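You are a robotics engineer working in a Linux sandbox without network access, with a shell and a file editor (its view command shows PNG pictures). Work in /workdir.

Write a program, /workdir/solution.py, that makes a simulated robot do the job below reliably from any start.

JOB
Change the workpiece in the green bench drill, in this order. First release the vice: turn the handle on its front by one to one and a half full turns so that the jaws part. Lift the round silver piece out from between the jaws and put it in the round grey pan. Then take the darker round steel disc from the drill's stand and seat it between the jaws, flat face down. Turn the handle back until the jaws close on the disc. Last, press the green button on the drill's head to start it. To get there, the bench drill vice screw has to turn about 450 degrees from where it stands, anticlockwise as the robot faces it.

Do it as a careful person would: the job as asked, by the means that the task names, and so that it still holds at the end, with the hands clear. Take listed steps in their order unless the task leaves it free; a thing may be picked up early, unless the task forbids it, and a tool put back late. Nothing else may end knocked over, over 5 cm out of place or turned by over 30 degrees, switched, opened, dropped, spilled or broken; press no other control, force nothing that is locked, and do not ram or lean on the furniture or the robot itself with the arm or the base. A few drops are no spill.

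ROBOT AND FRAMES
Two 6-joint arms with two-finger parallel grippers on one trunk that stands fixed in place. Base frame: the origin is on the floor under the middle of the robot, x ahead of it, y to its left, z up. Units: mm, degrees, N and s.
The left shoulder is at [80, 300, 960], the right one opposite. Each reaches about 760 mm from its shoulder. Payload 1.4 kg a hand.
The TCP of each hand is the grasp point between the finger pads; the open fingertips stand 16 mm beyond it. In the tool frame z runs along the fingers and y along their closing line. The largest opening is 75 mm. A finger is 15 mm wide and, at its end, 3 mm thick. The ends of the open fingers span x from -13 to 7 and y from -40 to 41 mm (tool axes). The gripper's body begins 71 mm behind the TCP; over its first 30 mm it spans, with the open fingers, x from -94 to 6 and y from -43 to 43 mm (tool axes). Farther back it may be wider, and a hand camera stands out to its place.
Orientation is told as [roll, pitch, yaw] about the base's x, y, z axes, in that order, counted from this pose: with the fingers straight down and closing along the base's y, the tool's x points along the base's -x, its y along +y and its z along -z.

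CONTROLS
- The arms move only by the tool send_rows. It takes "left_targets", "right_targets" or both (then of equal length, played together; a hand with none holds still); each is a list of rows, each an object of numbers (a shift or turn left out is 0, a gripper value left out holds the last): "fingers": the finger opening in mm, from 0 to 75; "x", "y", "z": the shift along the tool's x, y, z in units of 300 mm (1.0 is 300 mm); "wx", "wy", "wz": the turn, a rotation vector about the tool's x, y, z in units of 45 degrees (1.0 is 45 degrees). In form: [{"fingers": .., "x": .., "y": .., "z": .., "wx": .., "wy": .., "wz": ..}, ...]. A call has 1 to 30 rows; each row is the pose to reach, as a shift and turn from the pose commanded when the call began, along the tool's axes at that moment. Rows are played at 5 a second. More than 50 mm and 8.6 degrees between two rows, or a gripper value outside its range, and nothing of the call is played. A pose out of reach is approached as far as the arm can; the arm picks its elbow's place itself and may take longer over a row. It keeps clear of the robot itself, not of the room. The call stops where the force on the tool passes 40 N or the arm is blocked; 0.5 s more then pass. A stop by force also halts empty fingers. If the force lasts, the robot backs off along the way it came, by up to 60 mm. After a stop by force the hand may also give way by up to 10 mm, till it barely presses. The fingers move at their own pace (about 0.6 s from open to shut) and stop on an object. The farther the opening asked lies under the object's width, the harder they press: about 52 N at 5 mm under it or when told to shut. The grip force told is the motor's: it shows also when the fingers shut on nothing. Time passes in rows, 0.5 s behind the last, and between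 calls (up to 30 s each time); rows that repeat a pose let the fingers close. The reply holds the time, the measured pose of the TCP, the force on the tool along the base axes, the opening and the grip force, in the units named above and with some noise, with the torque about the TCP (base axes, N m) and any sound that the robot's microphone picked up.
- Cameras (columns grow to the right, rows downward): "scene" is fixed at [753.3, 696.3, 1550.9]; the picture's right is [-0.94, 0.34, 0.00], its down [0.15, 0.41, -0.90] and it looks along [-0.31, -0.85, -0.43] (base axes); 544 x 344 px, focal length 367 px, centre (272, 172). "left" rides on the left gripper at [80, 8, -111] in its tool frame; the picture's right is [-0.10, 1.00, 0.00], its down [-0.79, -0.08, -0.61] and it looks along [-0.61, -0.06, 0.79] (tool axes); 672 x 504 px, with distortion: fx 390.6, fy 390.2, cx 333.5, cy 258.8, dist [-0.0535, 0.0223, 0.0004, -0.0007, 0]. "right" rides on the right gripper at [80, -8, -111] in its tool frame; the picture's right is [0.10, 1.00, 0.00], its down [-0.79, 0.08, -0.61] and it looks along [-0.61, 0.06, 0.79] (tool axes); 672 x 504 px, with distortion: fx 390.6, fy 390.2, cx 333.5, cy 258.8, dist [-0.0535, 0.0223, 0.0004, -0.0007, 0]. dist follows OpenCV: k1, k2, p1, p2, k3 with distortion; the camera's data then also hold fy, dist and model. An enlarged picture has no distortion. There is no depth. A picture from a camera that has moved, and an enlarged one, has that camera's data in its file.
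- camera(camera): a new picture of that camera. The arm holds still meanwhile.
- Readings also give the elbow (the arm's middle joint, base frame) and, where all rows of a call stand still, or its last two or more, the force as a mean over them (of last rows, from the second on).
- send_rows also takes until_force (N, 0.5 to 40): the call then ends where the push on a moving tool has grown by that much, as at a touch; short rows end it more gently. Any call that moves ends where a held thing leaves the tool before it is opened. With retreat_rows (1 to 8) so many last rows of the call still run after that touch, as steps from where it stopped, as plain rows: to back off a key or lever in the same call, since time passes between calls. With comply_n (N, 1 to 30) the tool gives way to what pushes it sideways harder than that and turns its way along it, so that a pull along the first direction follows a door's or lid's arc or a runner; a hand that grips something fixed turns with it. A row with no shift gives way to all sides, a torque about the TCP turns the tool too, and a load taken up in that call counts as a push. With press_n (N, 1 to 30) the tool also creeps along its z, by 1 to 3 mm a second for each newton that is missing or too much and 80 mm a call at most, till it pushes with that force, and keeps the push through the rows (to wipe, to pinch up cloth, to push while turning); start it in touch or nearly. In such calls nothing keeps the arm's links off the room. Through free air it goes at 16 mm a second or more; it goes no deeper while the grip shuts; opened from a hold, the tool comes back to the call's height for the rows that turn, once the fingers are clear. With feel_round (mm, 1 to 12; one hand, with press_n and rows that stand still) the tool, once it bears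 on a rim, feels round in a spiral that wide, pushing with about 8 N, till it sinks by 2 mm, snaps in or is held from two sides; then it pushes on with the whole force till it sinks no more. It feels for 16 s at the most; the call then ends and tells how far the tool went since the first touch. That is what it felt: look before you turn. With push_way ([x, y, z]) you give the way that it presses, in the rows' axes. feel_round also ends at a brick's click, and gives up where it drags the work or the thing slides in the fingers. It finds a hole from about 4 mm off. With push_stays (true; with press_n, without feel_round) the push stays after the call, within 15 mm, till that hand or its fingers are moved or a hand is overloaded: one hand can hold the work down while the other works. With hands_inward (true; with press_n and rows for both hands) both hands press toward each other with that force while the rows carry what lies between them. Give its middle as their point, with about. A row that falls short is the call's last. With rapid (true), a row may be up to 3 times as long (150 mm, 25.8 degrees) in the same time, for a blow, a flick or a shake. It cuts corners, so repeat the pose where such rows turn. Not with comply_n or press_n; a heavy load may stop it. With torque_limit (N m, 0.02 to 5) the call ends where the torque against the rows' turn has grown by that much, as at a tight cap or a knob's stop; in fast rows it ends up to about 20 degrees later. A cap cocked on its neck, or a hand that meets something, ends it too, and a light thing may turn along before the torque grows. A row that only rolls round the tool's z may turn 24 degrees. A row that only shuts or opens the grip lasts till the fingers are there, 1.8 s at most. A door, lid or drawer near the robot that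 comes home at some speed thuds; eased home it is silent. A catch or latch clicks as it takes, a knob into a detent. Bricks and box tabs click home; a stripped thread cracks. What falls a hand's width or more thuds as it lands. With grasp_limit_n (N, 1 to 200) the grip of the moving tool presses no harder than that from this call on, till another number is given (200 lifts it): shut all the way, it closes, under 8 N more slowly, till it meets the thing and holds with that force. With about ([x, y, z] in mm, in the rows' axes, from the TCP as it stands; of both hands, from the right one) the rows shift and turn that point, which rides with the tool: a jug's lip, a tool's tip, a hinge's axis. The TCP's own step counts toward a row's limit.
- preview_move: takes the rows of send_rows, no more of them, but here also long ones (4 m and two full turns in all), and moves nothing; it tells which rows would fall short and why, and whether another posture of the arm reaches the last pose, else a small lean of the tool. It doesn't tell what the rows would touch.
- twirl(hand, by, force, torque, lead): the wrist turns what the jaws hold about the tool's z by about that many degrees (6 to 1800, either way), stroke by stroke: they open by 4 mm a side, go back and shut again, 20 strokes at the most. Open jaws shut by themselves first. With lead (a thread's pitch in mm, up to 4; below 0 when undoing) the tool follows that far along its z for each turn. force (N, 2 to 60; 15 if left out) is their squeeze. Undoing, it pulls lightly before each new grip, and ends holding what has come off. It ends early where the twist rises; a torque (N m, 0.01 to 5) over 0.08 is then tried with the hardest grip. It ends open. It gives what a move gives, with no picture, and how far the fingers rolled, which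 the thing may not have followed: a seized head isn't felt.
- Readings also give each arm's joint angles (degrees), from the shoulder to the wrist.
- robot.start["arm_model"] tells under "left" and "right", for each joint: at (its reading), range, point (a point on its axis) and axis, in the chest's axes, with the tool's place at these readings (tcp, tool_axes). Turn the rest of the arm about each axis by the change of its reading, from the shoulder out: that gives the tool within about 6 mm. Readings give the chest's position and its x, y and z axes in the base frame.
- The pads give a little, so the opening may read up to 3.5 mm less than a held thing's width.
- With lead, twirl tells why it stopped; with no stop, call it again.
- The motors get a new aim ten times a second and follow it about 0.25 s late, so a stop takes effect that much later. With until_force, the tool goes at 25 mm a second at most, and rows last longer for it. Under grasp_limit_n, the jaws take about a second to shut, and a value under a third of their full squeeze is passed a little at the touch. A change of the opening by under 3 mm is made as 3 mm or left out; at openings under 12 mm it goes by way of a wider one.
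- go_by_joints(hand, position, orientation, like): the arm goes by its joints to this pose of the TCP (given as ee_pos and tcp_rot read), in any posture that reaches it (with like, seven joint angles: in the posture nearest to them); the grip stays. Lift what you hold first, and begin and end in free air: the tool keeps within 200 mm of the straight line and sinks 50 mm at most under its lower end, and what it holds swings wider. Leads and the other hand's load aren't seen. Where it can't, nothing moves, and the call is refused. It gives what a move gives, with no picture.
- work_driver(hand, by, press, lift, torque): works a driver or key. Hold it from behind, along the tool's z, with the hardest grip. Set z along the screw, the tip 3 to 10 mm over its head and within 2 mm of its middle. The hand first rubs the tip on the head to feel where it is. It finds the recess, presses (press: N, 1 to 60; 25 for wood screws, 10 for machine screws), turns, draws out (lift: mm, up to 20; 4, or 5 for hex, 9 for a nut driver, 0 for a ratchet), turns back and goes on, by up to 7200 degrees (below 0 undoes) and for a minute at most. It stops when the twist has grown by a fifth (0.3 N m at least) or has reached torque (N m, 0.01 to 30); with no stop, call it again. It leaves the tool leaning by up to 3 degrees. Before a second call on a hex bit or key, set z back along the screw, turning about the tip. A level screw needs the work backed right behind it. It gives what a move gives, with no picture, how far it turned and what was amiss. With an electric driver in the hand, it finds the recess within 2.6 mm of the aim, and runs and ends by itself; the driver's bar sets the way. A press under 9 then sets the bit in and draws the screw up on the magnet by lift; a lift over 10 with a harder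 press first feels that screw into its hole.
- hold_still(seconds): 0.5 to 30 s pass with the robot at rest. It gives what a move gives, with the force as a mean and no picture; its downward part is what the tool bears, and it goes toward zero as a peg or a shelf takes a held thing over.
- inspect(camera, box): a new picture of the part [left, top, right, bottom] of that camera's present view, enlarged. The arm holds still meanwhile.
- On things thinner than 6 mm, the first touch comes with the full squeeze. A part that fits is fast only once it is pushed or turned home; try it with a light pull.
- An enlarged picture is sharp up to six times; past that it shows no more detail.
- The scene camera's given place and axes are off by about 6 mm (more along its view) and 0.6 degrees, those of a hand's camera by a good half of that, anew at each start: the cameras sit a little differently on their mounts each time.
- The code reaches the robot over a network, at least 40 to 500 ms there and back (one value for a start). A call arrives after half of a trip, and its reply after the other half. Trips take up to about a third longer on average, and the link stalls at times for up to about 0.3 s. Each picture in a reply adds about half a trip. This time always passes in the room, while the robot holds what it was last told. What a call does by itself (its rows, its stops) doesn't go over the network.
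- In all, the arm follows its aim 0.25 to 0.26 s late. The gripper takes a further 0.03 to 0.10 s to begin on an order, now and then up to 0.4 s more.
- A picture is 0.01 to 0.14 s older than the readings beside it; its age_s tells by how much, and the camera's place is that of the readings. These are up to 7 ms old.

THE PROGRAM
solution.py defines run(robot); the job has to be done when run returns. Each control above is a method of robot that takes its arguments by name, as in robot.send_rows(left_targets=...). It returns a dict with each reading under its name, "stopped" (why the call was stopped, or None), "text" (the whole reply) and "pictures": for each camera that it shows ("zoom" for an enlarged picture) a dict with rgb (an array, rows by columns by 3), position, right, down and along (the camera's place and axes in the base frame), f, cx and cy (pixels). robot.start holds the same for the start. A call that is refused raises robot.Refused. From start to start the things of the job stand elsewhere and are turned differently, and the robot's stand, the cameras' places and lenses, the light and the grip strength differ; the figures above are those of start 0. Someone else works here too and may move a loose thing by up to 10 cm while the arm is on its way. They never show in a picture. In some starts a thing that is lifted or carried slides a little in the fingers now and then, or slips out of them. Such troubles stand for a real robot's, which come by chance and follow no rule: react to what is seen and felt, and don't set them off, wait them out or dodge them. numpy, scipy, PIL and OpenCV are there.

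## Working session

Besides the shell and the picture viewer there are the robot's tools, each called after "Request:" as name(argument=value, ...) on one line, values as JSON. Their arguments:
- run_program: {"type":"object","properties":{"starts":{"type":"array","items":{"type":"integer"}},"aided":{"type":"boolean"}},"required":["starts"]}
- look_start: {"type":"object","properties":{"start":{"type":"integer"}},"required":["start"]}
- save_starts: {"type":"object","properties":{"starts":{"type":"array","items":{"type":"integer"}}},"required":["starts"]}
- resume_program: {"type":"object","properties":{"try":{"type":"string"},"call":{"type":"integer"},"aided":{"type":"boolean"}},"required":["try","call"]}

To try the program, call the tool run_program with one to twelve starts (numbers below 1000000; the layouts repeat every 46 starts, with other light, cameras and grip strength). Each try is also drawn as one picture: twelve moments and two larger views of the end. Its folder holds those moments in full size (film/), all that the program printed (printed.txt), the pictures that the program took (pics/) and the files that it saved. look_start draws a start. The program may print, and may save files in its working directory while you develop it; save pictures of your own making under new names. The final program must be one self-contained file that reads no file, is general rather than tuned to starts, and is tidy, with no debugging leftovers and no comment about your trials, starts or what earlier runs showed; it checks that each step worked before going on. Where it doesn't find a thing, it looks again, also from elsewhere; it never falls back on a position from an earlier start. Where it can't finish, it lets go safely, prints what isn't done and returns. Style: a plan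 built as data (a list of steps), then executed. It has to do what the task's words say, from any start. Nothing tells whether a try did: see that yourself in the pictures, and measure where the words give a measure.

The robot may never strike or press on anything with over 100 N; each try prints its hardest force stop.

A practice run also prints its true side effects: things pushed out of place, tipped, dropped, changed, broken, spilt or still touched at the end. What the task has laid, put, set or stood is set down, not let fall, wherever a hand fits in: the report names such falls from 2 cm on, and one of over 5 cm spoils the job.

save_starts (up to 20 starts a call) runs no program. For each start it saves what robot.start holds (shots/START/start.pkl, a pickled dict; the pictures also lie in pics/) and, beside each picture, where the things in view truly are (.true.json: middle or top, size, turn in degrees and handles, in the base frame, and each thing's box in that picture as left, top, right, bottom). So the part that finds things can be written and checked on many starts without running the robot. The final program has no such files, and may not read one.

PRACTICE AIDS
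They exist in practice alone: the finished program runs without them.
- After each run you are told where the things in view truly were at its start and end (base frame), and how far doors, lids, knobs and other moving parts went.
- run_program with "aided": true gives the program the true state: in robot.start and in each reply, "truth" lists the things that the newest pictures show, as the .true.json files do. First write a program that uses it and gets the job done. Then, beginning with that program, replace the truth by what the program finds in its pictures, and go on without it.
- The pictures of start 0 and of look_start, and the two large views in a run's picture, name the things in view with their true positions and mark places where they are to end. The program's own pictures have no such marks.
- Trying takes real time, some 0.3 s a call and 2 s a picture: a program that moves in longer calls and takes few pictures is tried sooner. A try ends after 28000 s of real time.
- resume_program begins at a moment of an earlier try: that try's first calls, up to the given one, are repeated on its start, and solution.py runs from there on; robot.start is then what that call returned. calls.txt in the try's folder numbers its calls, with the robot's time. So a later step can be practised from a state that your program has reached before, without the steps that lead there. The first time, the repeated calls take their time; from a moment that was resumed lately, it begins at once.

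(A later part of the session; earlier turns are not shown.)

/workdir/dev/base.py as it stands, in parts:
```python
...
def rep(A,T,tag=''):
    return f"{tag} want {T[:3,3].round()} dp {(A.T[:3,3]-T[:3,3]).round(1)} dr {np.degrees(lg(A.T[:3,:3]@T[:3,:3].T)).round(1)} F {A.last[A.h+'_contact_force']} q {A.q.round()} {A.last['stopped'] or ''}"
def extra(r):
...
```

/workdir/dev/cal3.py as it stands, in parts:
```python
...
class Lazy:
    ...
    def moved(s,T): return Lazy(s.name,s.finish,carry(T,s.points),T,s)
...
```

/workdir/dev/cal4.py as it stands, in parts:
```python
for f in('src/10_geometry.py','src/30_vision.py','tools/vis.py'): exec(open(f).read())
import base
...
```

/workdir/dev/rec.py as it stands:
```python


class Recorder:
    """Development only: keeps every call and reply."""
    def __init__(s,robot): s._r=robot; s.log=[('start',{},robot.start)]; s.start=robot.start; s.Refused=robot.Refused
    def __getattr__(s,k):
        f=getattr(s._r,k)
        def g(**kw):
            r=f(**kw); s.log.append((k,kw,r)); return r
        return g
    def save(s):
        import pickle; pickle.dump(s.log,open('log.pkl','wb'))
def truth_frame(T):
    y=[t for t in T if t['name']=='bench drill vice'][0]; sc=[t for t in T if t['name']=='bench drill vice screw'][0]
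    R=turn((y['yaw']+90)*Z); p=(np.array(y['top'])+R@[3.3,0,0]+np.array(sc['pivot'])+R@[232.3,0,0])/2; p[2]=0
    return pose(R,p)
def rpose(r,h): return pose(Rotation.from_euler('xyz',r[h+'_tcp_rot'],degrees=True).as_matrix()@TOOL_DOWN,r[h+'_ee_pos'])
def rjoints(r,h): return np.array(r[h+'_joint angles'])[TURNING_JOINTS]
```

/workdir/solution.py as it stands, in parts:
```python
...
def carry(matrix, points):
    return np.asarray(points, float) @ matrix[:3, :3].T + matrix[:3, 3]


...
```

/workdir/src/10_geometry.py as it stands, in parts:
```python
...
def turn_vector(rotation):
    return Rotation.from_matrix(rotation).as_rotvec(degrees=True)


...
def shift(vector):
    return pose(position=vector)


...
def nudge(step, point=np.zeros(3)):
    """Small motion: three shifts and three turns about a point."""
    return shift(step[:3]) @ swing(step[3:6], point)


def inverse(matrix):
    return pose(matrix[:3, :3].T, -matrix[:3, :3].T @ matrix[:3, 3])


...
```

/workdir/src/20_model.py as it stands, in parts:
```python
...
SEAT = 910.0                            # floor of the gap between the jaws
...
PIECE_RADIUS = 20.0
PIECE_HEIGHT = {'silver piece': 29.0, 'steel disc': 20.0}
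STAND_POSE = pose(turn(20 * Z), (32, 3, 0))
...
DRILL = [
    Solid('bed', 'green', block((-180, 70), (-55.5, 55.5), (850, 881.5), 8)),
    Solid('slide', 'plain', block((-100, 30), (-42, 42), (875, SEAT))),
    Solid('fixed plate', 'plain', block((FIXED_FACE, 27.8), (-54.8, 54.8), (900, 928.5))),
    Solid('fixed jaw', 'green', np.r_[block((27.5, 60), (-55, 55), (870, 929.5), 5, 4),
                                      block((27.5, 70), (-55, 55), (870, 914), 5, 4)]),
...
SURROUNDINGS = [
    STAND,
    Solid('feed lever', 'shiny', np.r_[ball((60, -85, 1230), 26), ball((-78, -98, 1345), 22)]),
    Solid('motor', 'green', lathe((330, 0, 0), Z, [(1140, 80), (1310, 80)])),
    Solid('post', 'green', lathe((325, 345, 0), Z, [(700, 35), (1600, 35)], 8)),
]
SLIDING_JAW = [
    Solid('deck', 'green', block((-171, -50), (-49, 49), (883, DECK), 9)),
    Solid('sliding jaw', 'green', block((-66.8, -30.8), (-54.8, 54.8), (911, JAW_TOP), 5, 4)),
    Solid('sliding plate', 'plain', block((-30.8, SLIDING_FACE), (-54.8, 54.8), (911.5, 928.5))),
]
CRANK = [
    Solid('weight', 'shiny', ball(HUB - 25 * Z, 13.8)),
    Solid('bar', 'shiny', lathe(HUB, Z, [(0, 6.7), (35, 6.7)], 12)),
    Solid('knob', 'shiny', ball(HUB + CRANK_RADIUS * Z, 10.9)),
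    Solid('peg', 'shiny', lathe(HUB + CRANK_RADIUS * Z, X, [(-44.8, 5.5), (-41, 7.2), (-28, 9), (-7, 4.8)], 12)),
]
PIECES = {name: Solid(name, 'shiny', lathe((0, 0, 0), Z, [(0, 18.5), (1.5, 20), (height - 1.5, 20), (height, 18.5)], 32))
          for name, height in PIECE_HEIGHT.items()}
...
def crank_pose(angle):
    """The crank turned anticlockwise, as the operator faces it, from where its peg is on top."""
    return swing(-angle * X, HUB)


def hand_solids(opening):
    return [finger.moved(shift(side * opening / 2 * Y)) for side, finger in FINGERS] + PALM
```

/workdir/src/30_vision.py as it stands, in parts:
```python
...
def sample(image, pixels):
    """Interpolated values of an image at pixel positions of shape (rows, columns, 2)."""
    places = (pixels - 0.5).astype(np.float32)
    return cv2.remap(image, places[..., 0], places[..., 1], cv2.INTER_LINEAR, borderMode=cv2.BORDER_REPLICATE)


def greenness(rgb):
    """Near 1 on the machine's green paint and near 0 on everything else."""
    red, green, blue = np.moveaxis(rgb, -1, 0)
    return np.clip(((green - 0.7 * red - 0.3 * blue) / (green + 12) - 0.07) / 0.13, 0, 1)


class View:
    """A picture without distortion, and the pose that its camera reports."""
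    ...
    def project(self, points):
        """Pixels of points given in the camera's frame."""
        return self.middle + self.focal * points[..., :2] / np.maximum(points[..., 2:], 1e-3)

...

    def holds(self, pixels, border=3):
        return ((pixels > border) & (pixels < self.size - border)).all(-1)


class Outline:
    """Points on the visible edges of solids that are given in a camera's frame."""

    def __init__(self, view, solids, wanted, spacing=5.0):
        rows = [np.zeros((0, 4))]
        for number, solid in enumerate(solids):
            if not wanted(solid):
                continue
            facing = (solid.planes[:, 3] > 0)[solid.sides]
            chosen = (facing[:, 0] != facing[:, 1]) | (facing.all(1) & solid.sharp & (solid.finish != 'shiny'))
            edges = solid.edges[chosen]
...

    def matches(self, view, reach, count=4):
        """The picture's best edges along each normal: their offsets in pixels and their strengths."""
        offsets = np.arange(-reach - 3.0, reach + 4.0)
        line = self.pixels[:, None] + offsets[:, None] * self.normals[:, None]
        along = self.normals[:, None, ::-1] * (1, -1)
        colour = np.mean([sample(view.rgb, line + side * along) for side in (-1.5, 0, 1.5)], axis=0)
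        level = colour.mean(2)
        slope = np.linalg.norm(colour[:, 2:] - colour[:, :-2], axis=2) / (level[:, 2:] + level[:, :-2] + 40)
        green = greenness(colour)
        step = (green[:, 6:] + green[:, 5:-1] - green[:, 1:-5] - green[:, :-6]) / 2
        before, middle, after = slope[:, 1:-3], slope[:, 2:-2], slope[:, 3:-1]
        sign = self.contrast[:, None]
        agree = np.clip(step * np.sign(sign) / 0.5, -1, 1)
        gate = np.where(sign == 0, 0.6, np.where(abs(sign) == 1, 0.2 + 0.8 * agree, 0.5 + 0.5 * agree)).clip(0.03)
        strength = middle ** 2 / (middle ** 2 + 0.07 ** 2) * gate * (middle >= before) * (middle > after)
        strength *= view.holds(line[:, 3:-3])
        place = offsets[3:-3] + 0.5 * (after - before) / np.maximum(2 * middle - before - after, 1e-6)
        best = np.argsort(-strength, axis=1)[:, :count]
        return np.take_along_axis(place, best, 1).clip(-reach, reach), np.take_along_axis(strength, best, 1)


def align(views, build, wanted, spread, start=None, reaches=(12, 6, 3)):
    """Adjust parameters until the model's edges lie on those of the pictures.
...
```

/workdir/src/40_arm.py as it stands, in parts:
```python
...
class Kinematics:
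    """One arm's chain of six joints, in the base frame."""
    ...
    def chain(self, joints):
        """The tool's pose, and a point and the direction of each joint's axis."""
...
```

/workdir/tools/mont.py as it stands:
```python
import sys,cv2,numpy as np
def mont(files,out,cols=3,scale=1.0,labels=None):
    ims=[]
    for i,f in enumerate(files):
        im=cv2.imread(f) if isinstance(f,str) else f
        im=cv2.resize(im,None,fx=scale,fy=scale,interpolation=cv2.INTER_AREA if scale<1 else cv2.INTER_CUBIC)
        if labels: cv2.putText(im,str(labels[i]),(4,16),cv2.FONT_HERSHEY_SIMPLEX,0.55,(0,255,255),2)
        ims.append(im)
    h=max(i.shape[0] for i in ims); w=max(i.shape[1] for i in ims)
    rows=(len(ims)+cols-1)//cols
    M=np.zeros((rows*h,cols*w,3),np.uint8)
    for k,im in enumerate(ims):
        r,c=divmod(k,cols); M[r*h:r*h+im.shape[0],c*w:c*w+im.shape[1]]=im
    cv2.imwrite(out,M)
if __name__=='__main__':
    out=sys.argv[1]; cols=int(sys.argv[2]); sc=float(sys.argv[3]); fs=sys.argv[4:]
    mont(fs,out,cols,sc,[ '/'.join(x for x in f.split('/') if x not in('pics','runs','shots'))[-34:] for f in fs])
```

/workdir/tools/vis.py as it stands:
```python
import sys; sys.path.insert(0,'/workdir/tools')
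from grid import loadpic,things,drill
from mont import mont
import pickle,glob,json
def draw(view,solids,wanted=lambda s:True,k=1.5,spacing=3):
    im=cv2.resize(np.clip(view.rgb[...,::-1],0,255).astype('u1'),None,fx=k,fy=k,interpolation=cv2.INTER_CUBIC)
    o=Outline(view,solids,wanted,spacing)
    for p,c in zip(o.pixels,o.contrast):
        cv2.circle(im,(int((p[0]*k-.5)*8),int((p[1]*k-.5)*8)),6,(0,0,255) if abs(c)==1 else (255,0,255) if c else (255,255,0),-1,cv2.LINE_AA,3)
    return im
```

Request:
run_program(starts=[0,8], aided=true)

```text
start 0: the program ran to its end; ended at 93 s after 69 calls; force stops 0; side effects: none; picture: runs/009_start0/film.png
truly, at the start (base frame, mm): bench drill vice screw middle [522.0, -3.0, 908.0], turned to 450.0 degrees (shut -2700.0, open 4095.0); aluminium billet middle [727.0, -78.0, 924.0], turned -180.0 degrees; drip pan top [488.0, -125.0, 774.0], turned -108.0 degrees; steel billet middle [416.0, 6.0, 780.0], turned -53.0 degrees; bench drill vice top [726.0, -77.0, 910.0], turned -110.0 degrees; bench drill start button middle [683.0, -38.0, 1240.0], slid to -0.0 (shut 0.0, open 4.0); drip pan middle [488.0, -125.0, 790.0], turned -108.0 degrees; bench drill vice jaw middle [636.0, -45.0, 908.0], slid to 5.0 (shut -30.0, open 46.0); bench drill spindle middle [729.0, -79.0, 1093.0], turned to 0.0 degrees (shut 0.0, open 360.0)
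truly, at the end (base frame, mm): bench drill vice screw middle [522.0, -3.0, 908.0], turned to 450.0 degrees (shut -2700.0, open 4095.0); aluminium billet middle [727.0, -78.0, 924.0], turned -180.0 degrees; drip pan top [488.0, -125.0, 774.0], turned -108.0 degrees; steel billet middle [416.0, 6.0, 780.0], turned -53.0 degrees; bench drill vice top [726.0, -77.0, 910.0], turned -110.0 degrees; bench drill start button middle [683.0, -38.0, 1240.0], slid to -0.0 (shut 0.0, open 4.0); drip pan middle [488.0, -125.0, 790.0], turned -108.0 degrees; bench drill vice jaw middle [636.0, -45.0, 908.0], slid to 5.0 (shut -30.0, open 46.0)
truly, parts that move: bench drill vice screw turns from -2700 (shut) to 4095 (open) degrees: 450 at the start, 450 to 450 on the way, 450 at the end; bench drill start button slides from 0 (shut) to 4 (open) mm: -0 at the start, -0 to -0 on the way, -0 at the end; bench drill vice jaw slides from -30 (shut) to 46 (open) mm: 5 at the start, 5 to 5 on the way, 5 at the end; bench drill spindle turns from 0 (shut) to 360 (open) degrees: 0 at the start, 0 to 0 on the way, 0 at the end; bench drill stop button slides from 0 (shut) to 4 (open) mm: -0 at the start, -0 to -0 on the way, -0 at the end; bench drill quill slides from 0 (shut) to 85 (open) mm: -0 at the start, -0 to -0 on the way, -0 at the end; bench drill feed lever turns from 0 (shut) to 140 (open) degrees: -0 at the start, -0 to -0 on the way, -0 at the end
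left hand would fall short: row 2 (row 2: joint 2 at its end (1 is at the shoulder); short by 685.0 mm and 0.0 degrees; no clear posture reaches the last pose from here)
dict_keys(['stopped', 'text', 'taken', 'truth', 'pictures'])

start 8: the program ran to its end; ended at 114 s after 69 calls; force stops 0; side effects: none; picture: runs/009_start8/film.png
truly, at the start (base frame, mm): bench drill vice screw middle [513.0, -57.0, 908.0], turned to 450.0 degrees (shut -2700.0, open 4095.0); aluminium billet middle [711.0, 35.0, 924.0], turned -135.0 degrees; drip pan top [551.0, -142.0, 774.0], turned 49.0 degrees; steel billet middle [499.0, -13.0, 780.0], turned 111.0 degrees; bench drill vice top [709.0, 34.0, 910.0], turned -65.0 degrees; bench drill start button middle [651.0, 32.0, 1240.0], slid to -0.0 (shut 0.0, open 4.0); drip pan middle [551.0, -142.0, 790.0], turned 49.0 degrees; bench drill vice jaw middle [623.0, -6.0, 908.0], slid to 5.0 (shut -30.0, open 46.0)
truly, at the end (base frame, mm): bench drill vice screw middle [513.0, -57.0, 908.0], turned to 450.0 degrees (shut -2700.0, open 4095.0); aluminium billet middle [711.0, 35.0, 924.0], turned -135.0 degrees; drip pan top [551.0, -142.0, 774.0], turned 49.0 degrees; steel billet middle [499.0, -13.0, 780.0], turned 111.0 degrees; bench drill vice top [709.0, 34.0, 910.0], turned -65.0 degrees; bench drill start button middle [651.0, 32.0, 1240.0], slid to -0.0 (shut 0.0, open 4.0); drip pan middle [551.0, -142.0, 790.0], turned 49.0 degrees; bench drill vice jaw middle [623.0, -6.0, 908.0], slid to 5.0 (shut -30.0, open 46.0)
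truly, parts that move: bench drill vice screw turns from -2700 (shut) to 4095 (open) degrees: 450 at the start, 450 to 450 on the way, 450 at the end; bench drill start button slides from 0 (shut) to 4 (open) mm: -0 at the start, -0 to -0 on the way, -0 at the end; bench drill vice jaw slides from -30 (shut) to 46 (open) mm: 5 at the start, 5 to 5 on the way, 5 at the end; bench drill spindle turns from 0 (shut) to 360 (open) degrees: 0 at the start, 0 to 0 on the way, 0 at the end; bench drill stop button slides from 0 (shut) to 4 (open) mm: -0 at the start, -0 to -0 on the way, -0 at the end; bench drill quill slides from 0 (shut) to 85 (open) mm: -0 at the start, -0 to -0 on the way, -0 at the end; bench drill feed lever turns from 0 (shut) to 140 (open) degrees: -0 at the start, -0 to -0 on the way, -0 at the end
left hand would fall short: row 2 (row 2: joint 2 at its end (1 is at the shoulder); short by 686.0 mm and 0.0 degrees; no clear posture reaches the last pose from here)
dict_keys(['stopped', 'text', 'taken', 'truth', 'pictures'])
```

```bash
cd /workdir; python3 - <<'E'
s=open('src/30_vision.py').read()
s=s.replace("""    def holds(self, pixels, border=3):
        return ((pixels > border) & (pixels < self.size - border)).all(-1)
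""","""    def holds(self, pixels, border=3):
        return ((pixels > border) & (pixels < self.size - border)).all(-1)

    def edge_field(self, blur):
        \"\"\"Per pixel: the direction of its edge (as a doubled angle) and the slope of its greenness.\"\"\"
        dx, dy = (cv2.Sobel(self.rgb, -1, *order) / (8 * self.rgb.mean(2, keepdims=True) + 160) for order in ((1, 0), (0, 1)))
        doubled = np.dstack([(dx * dx - dy * dy).sum(2), 2 * (dx * dy).sum(2)])
        doubled /= np.linalg.norm(doubled, axis=2, keepdims=True) + 0.05 ** 2
        green = greenness(cv2.GaussianBlur(self.rgb, (0, 0), 0.8))
        slope = np.dstack([cv2.Sobel(green, -1, 1, 0), cv2.Sobel(green, -1, 0, 1)]) / 2
        field = cv2.GaussianBlur(np.dstack([doubled, slope]), (0, 0), blur)
        field[[0, -1]] = field[:, [0, -1]] = 0
        return field
""")
s=s.replace("""    def matches(self, view""","""    def scores(self, view, field, solids, motions):
        \"\"\"How well the outline lies on the picture's edges after each of the motions.\"\"\"
        across, down = self.normals.T
        pattern = np.c_[across ** 2 - down ** 2, 2 * across * down, self.contrast[:, None] * self.normals]
        points = np.c_[self.points(solids), np.ones(len(pattern))].astype(np.float32)
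        return np.concatenate([
            sample(field, view.project(points @ batch[:, :3].transpose(0, 2, 1))).reshape(len(batch), -1) @ pattern.ravel()
            for batch in np.array_split(np.asarray(motions, np.float32), len(motions) // 500 + 1)])

    def matches(self, view""")
open('src/30_vision.py','w').write(s)
E
cat > dev/err1.py <<'E'
import glob,sys,time
for f in sorted(glob.glob('src/[1-4]*.py'))+['dev/rec.py','tools/vis.py']: exec(open(f).read())
M=DRILL+SLIDING_JAW+moved(CRANK,crank_pose(20))+[PIECES['silver piece'].moved(shift((-2.3,0,SEAT)))]
names={s.name for s in M}; out=[]; ims=[]
for run in sys.argv[1:]:
    log=pickle.load(open(f'runs/{run}/log.pkl','rb')); st=log[0][2]; D=truth_frame(st['truth']); he={}
    for h in('left','right'):
        v=View(st['pictures'][h]); C=inverse(v.pose)@rpose(st,h)
        x,_,sup=align([v],lambda x:[moved(hand_solids(75),nudge(x)@C)],lambda s:s.name=='finger',[3,3,3.5,.3,.3,.3],None,(24,16,8,4,3)); he[h]=nudge(x)@C
    for i,(k,kw,r) in enumerate(log):
        if k!='camera': continue
        h=kw['camera']; v=View(r['pictures'][h]); rd=log[i-1][2]; T=rpose(rd,h); hand=moved(hand_solids(75),he[h]); t=time.time()
        C=he[h]@inverse(T)@D; want=lambda s:s.name in names
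        S=moved(M+SURROUNDINGS,C)+hand; o=Outline(v,S,want,8)
        g=np.mgrid[-7:7.1:.4,-7:7.1:.4,-6:6.1:2].reshape(3,-1).T; Ms=np.tile(np.eye(4),(len(g),1,1)); Ms[:,:3,:3]=Rotation.from_rotvec(g,degrees=True).as_matrix()
        sc=o.scores(v,v.edge_field(3),S,Ms); b=g[sc.argmax()]
        x,cov,sup=align([v],lambda x:[moved(M+SURROUNDINGS,nudge(x)@C)+hand],want,[10,10,10,4,4,4],np.r_[0,0,0,b],(16,10,6,3,3))
        true=D@inverse(nudge(x)@C)@he[h]
        dp=true[:3,3]-T[:3,3]; dr=turn_vector(true[:3,:3]@T[:3,:3].T)
        out.append((run,h,rjoints(rd,h),T,true,sup,rd[h+'_contact_force']))
        print(h[0],rjoints(rd,h).round().astype(int),'dp',dp.round(1),'dr',dr.round(1),round(sup,2)) if run==sys.argv[1] else None
        ims.append(draw(v,moved(M+SURROUNDINGS,nudge(x)@C)+hand,want,k=.8))
pickle.dump(out,open('v/err1.pkl','wb')); mont([ims[i] for i in(1,7,13,20,26,31)],'v/a.png',3)
E
time python3 dev/err1.py 009_start0 009_start8
```

```text
r [ 40   2 111  23 106  16] dp [-1.6  0.9  3.5] dr [-2.2 -1.5  1.1] 0.4
r [ 40   3 142 -38 114   8] dp [-2.8 -1.   6.6] dr [-2.2 -1.  -0.4] 0.37
r [ 14   9 131 -32  78  -4] dp [-3.   1.8  4.2] dr [-2.3 -1.8 -0.4] 0.45
r [ 34  12  98  22 111  18] dp [-1.8  0.6  2.6] dr [-2.1 -1.5  0.6] 0.4
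r [  1  13 120 -12  37 -26] dp [-0.5  3.4  2.6] dr [-1.8 -2.5 -0.1] 0.44
r [ 13  18 133 -43  73 -36] dp [-2.9  0.7  6.2] dr [-2.4 -1.7 -0.7] 0.41
r [  6  20  98  16  46 -81] dp [0.  3.9 2.6] dr [-1.8 -2.4  0.8] 0.43
r [ 50  21  74  60 128 107] dp [-3.5  3.6  2.9] dr [-1.6 -1.4  1.5] 0.4
r [ 14  22  92  19  50 -19] dp [-0.2  3.1  0.1] dr [-1.4 -2.7  0.7] 0.45
r [ 20  23  91  18  76 -12] dp [0.2 0.1 2.2] dr [-2.1 -2.1  0.7] 0.4
r [  6  25 107 -18  59 -12] dp [-2.4  2.8  4.6] dr [-2.4 -1.9 -0.3] 0.39
r [ 41  29  67  53 116  53] dp [-1.4  1.8  2.3] dr [-1.7 -1.4  1.3] 0.4
r [  8  31  84  26  45 -42] dp [0.2 3.3 0.4] dr [-1.6 -2.8  0.9] 0.46
r [ 27  33  68  38 105  16] dp [-0.5  0.6  3. ] dr [-2.3 -1.4  0.8] 0.42
r [ 6 42 66 16 57 19] dp [-2.4  1.2  1.8] dr [-2.3 -2.   0.3] 0.33
r [ 43  49  38  66 134  54] dp [-2.4  4.2  4. ] dr [-1.6 -0.8  1.2] 0.41
r [ 0 27 93 60 90  0] dp [-2.7  1.1 -1.9] dr [-0.6  0.8  1.2] 0.58
l [ 23 -12 140 -14  79  30] dp [ 2.   2.7 -6.5] dr [0.3 2.1 1.6] 0.42
l [ 15   1 108  26  60 -26] dp [-1.5  1.3 -4.9] dr [1.  2.3 1.6] 0.39
l [ 36   6 110   6  98   5] dp [ 1.1  3.6 -7.7] dr [0.7 1.6 1.5] 0.41
l [ 55   7 130 -17 131  34] dp [ 4.5  5.1 -6.4] dr [0.9 0.4 1.3] 0.35
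l [35 16 87 32 95  6] dp [-1.   2.1 -5.3] dr [1.  1.5 1.6] 0.4
l [  5  22 121 -26  34 -22] dp [ 0.7 -2.5 -5.3] dr [0.4 3.  1.5] 0.4
l [ 24  25  70  52  75 -22] dp [-0.6  2.9 -4. ] dr [1.7 1.7 2. ] 0.41
l [ 42  26  77  33 113  22] dp [ 1.4  3.7 -5.7] dr [0.9 1.  1.7] 0.41
l [ 26  30  70  32  79 -10] dp [-0.4  0.7 -6.6] dr [1.  1.9 1.8] 0.41
l [ 52  32  74  45 134  52] dp [ 3.7  5.3 -3.7] dr [0.6 0.  1.4] 0.38
l [ 42  34  57  52 112  27] dp [-0.2  1.7 -5.1] dr [1.2 0.8 1.6] 0.41
l [26 37 71 12 75 -9] dp [ 0.2 -0.7 -9.2] dr [0.8 2.4 1.4] 0.4
l [ 48  38  52  60 125  45] dp [ 2.4  3.6 -4.2] dr [1.  0.4 1.6] 0.42
l [ 44  42  50  45 116 -38] dp [-0.1  1.6 -6.4] dr [1.  0.6 1.5] 0.41
l [31 45 39 50 96 47] dp [ 0.9  0.3 -7.3] dr [0.8 1.5 1.5] 0.45
l [  8  48  86 -28  35 -49] dp [ 2.6  0.8 -7.7] dr [0.3 3.2 1.7] 0.39
l [ 0 28 93 60 90  0] dp [-2.3 -4.5 -9. ] dr [ 0.5  0.5 -1.7] 0.29
real	0m20.350s
user	0m38.261s
sys	0m0.509s
```

View /workdir/v/a.png

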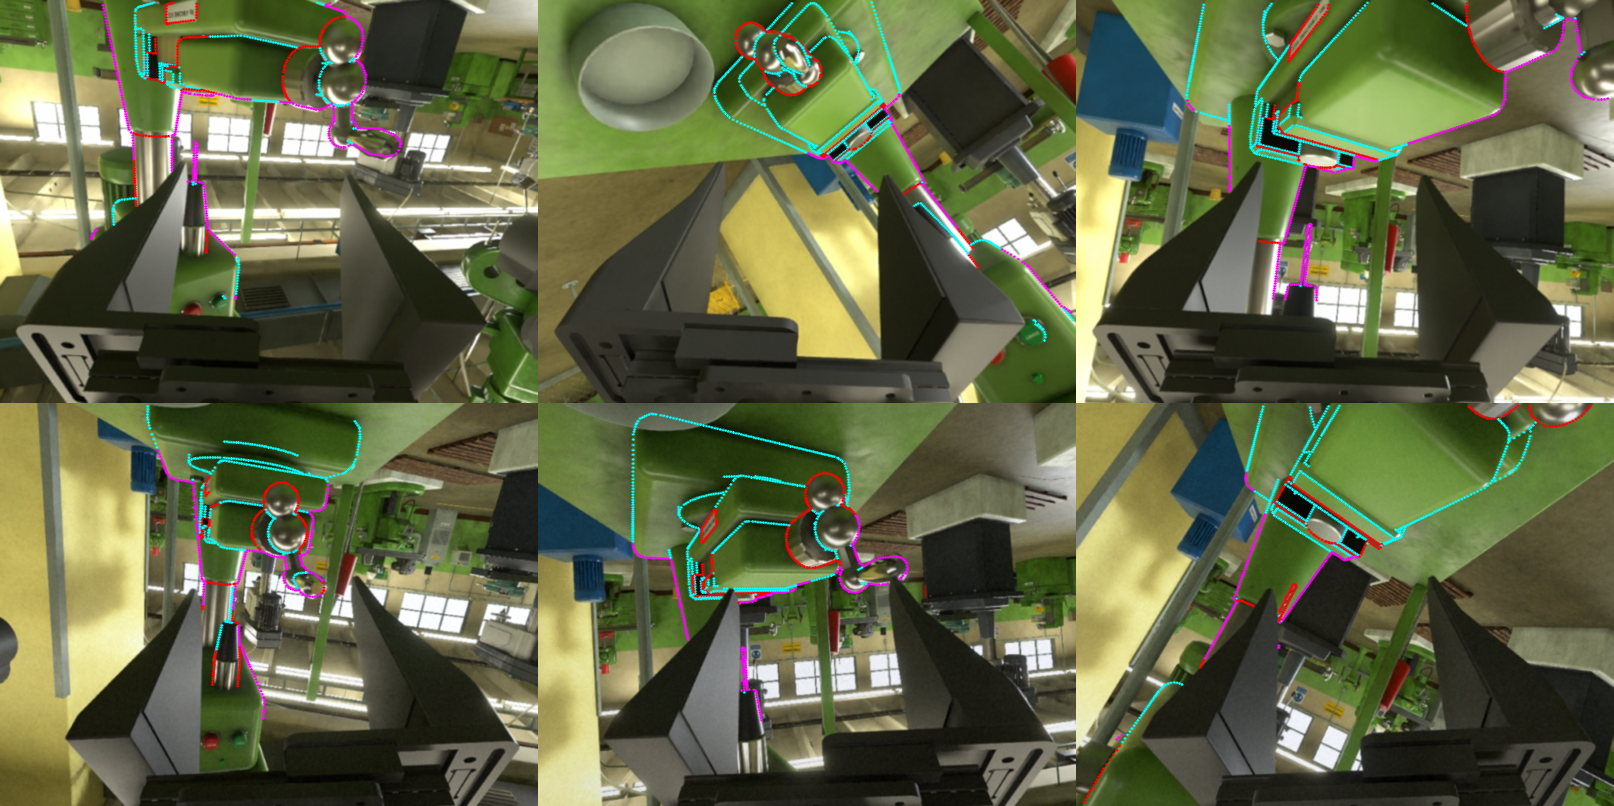

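```bash
cd /workdir
cat > dev/err2.py <<'E'
import glob,sys,time
for f in sorted(glob.glob('src/[1-4]*.py'))+['dev/rec.py','tools/vis.py']: exec(open(f).read())
from scipy.optimize import least_squares
np.set_printoptions(suppress=True,linewidth=160)
data=pickle.load(open('v/err1.pkl','rb'))
for run in sorted({d[0] for d in data}):
  st=pickle.load(open(f'runs/{run}/log.pkl','rb'))[0][2]
  for h in('right','left'):
    k=Kinematics(st,h); ds=[d for d in data if d[0]==run and d[1]==h][:-1]
    print(run,h,'fk-vs-read',np.abs([k.chain(d[2])[0][:3,3]-d[3][:3,3] for d in ds]).max(0).round(1))
    def grav(q):
        T,P,A=k.chain(q); ms=[(1.2,(P[1]+P[2])/2,1),(1.,(P[2]+P[3])/2,2),(.45,P[3],3),(.4,P[4],4),(.7,carry(T,(-44,0,-110)),5)]
        return np.array([sum(np.cross(c-P[j],[0,0,-9.81*m])@A[j]/1000 for m,c,l in ms if l>=j) for j in range(6)])
    G=[grav(d[2]) for d in ds]
    for name,use in(('tool',[0,0,1,0]),('joints',[0,1,0,0]),('joints+tool',[0,1,1,0]),('base+tool',[1,0,1,0]),('joints+tool+flex',[0,1,1,1]),('all',[1,1,1,1])):
        m=np.repeat(use,6)
        def res(x,prior=True):
            x=x*m; r=[]
            for d,g in zip(ds,G):
                q=d[2]; T=nudge(x[:6],k.points[0])@k.chain(q+x[6:12]+x[18:]*g)[0]@inverse(k.chain(q)[0])@d[3]@nudge(x[12:18])
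                r.append(np.r_[T[:3,3]-d[4][:3,3],4*turn_vector(T[:3,:3]@d[4][:3,:3].T)])
            return np.r_[np.ravel(r),x*.1*np.r_[[1]*3,[4]*3,[2]*6,[1]*3,[2]*3,[10]*6]] if prior else np.array(r)
        s=least_squares(res,np.zeros(24),diff_step=None,x_scale=1); r=res(s.x,False)
        print('  ',name,'rms',np.sqrt((r[:,:3]**2).mean(0)).round(1),np.sqrt((r[:,3:]**2).mean(0)).round(2)/4, (s.x[m>0]).round(2) if name in('joints+tool+flex',) else '')
E
python3 dev/err2.py
```

```text
009_start0 right fk-vs-read [0.6 0.6 0.7]
   tool rms [1.8 2.5 2. ] [0.6375 0.7875 0.39  ] 
   joints rms [1.1 1.4 1.3] [0.2975 0.2    0.2375] 
   joints+tool rms [1.  1.2 1.2] [0.26   0.1975 0.185 ] 
   base+tool rms [1.  1.4 2.3] [0.2625 0.3975 0.3275] 
   joints+tool+flex rms [0.9 1.1 1. ] [0.25   0.2075 0.1825] [ 0.82 -0.84  0.02 -1.81  1.45 -0.59 -0.73 -0.76 -1.26  0.33  0.16 -1.46 -0.    0.03  0.16  0.63 -0.39 -0.  ]
   all rms [0.7 0.9 0.7] [0.155 0.155 0.175] 
009_start0 left fk-vs-read [0.5 0.5 0.6]
   tool rms [2.2 2.3 2.1] [0.71   1.0825 0.3675] 
   joints rms [1.6 1.9 1.3] [0.24   0.1975 0.1825] 
   joints+tool rms [1.1 1.4 1.1] [0.155 0.18  0.185] 
   base+tool rms [1.7 1.6 2.4] [0.3475 0.4725 0.295 ] 
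   joints+tool+flex rms [0.9 1.5 1. ] [0.125  0.175  0.1675] [ 0.09  0.3  -0.23  0.61  1.3   1.27 -1.17 -0.18  3.02 -0.01  0.21 -0.   -0.    0.01 -0.02  1.06  0.58  0.  ]
   all rms [0.6 1.1 0.5] [0.135  0.105  0.1825] 
009_start8 right fk-vs-read [0.3 0.8 0.6]
   tool rms [1.9 1.4 1.8] [0.23   0.205  0.2225] 
   joints rms [1.1 1.4 1.6] [0.2225 0.1825 0.215 ] 
   joints+tool rms [1.1 1.2 1.5] [0.2125 0.195  0.21  ] 
   base+tool rms [1.4 1.4 1.5] [0.235  0.205  0.2175] 
   joints+tool+flex rms [1.1 1.2 1.2] [0.225 0.215 0.215] [-0.02 -0.64 -0.62 -0.44 -0.41 -0.65  0.08  0.17 -0.57  0.05 -0.02 -0.79  0.    0.04  0.22  0.16 -0.29  0.  ]
   all rms [1.  1.2 0.8] [0.18   0.1825 0.1825] 
009_start8 left fk-vs-read [0.6 0.6 0.9]
   tool rms [3.  4.3 4.9] [1.395 1.11  1.48 ] 
   joints rms [1.9 3.  2.6] [0.2775 0.3975 0.3575] 
   joints+tool rms [1.6 1.9 1.6] [0.2575 0.36   0.37  ] 
   base+tool rms [2.4 2.6 4. ] [0.7975 0.34   0.445 ] 
   joints+tool+flex rms [1.3 1.9 1.2] [0.2675 0.375  0.365 ] [-1.21  1.55 -1.07  3.6  -2.04 -1.13 -2.    2.21  7.8  -0.19  0.15  0.05 -0.   -0.04 -0.07  0.9   0.01 -0.  ]
   all rms [1.3 0.8 0.6] [0.21   0.2075 0.275 ] 
```

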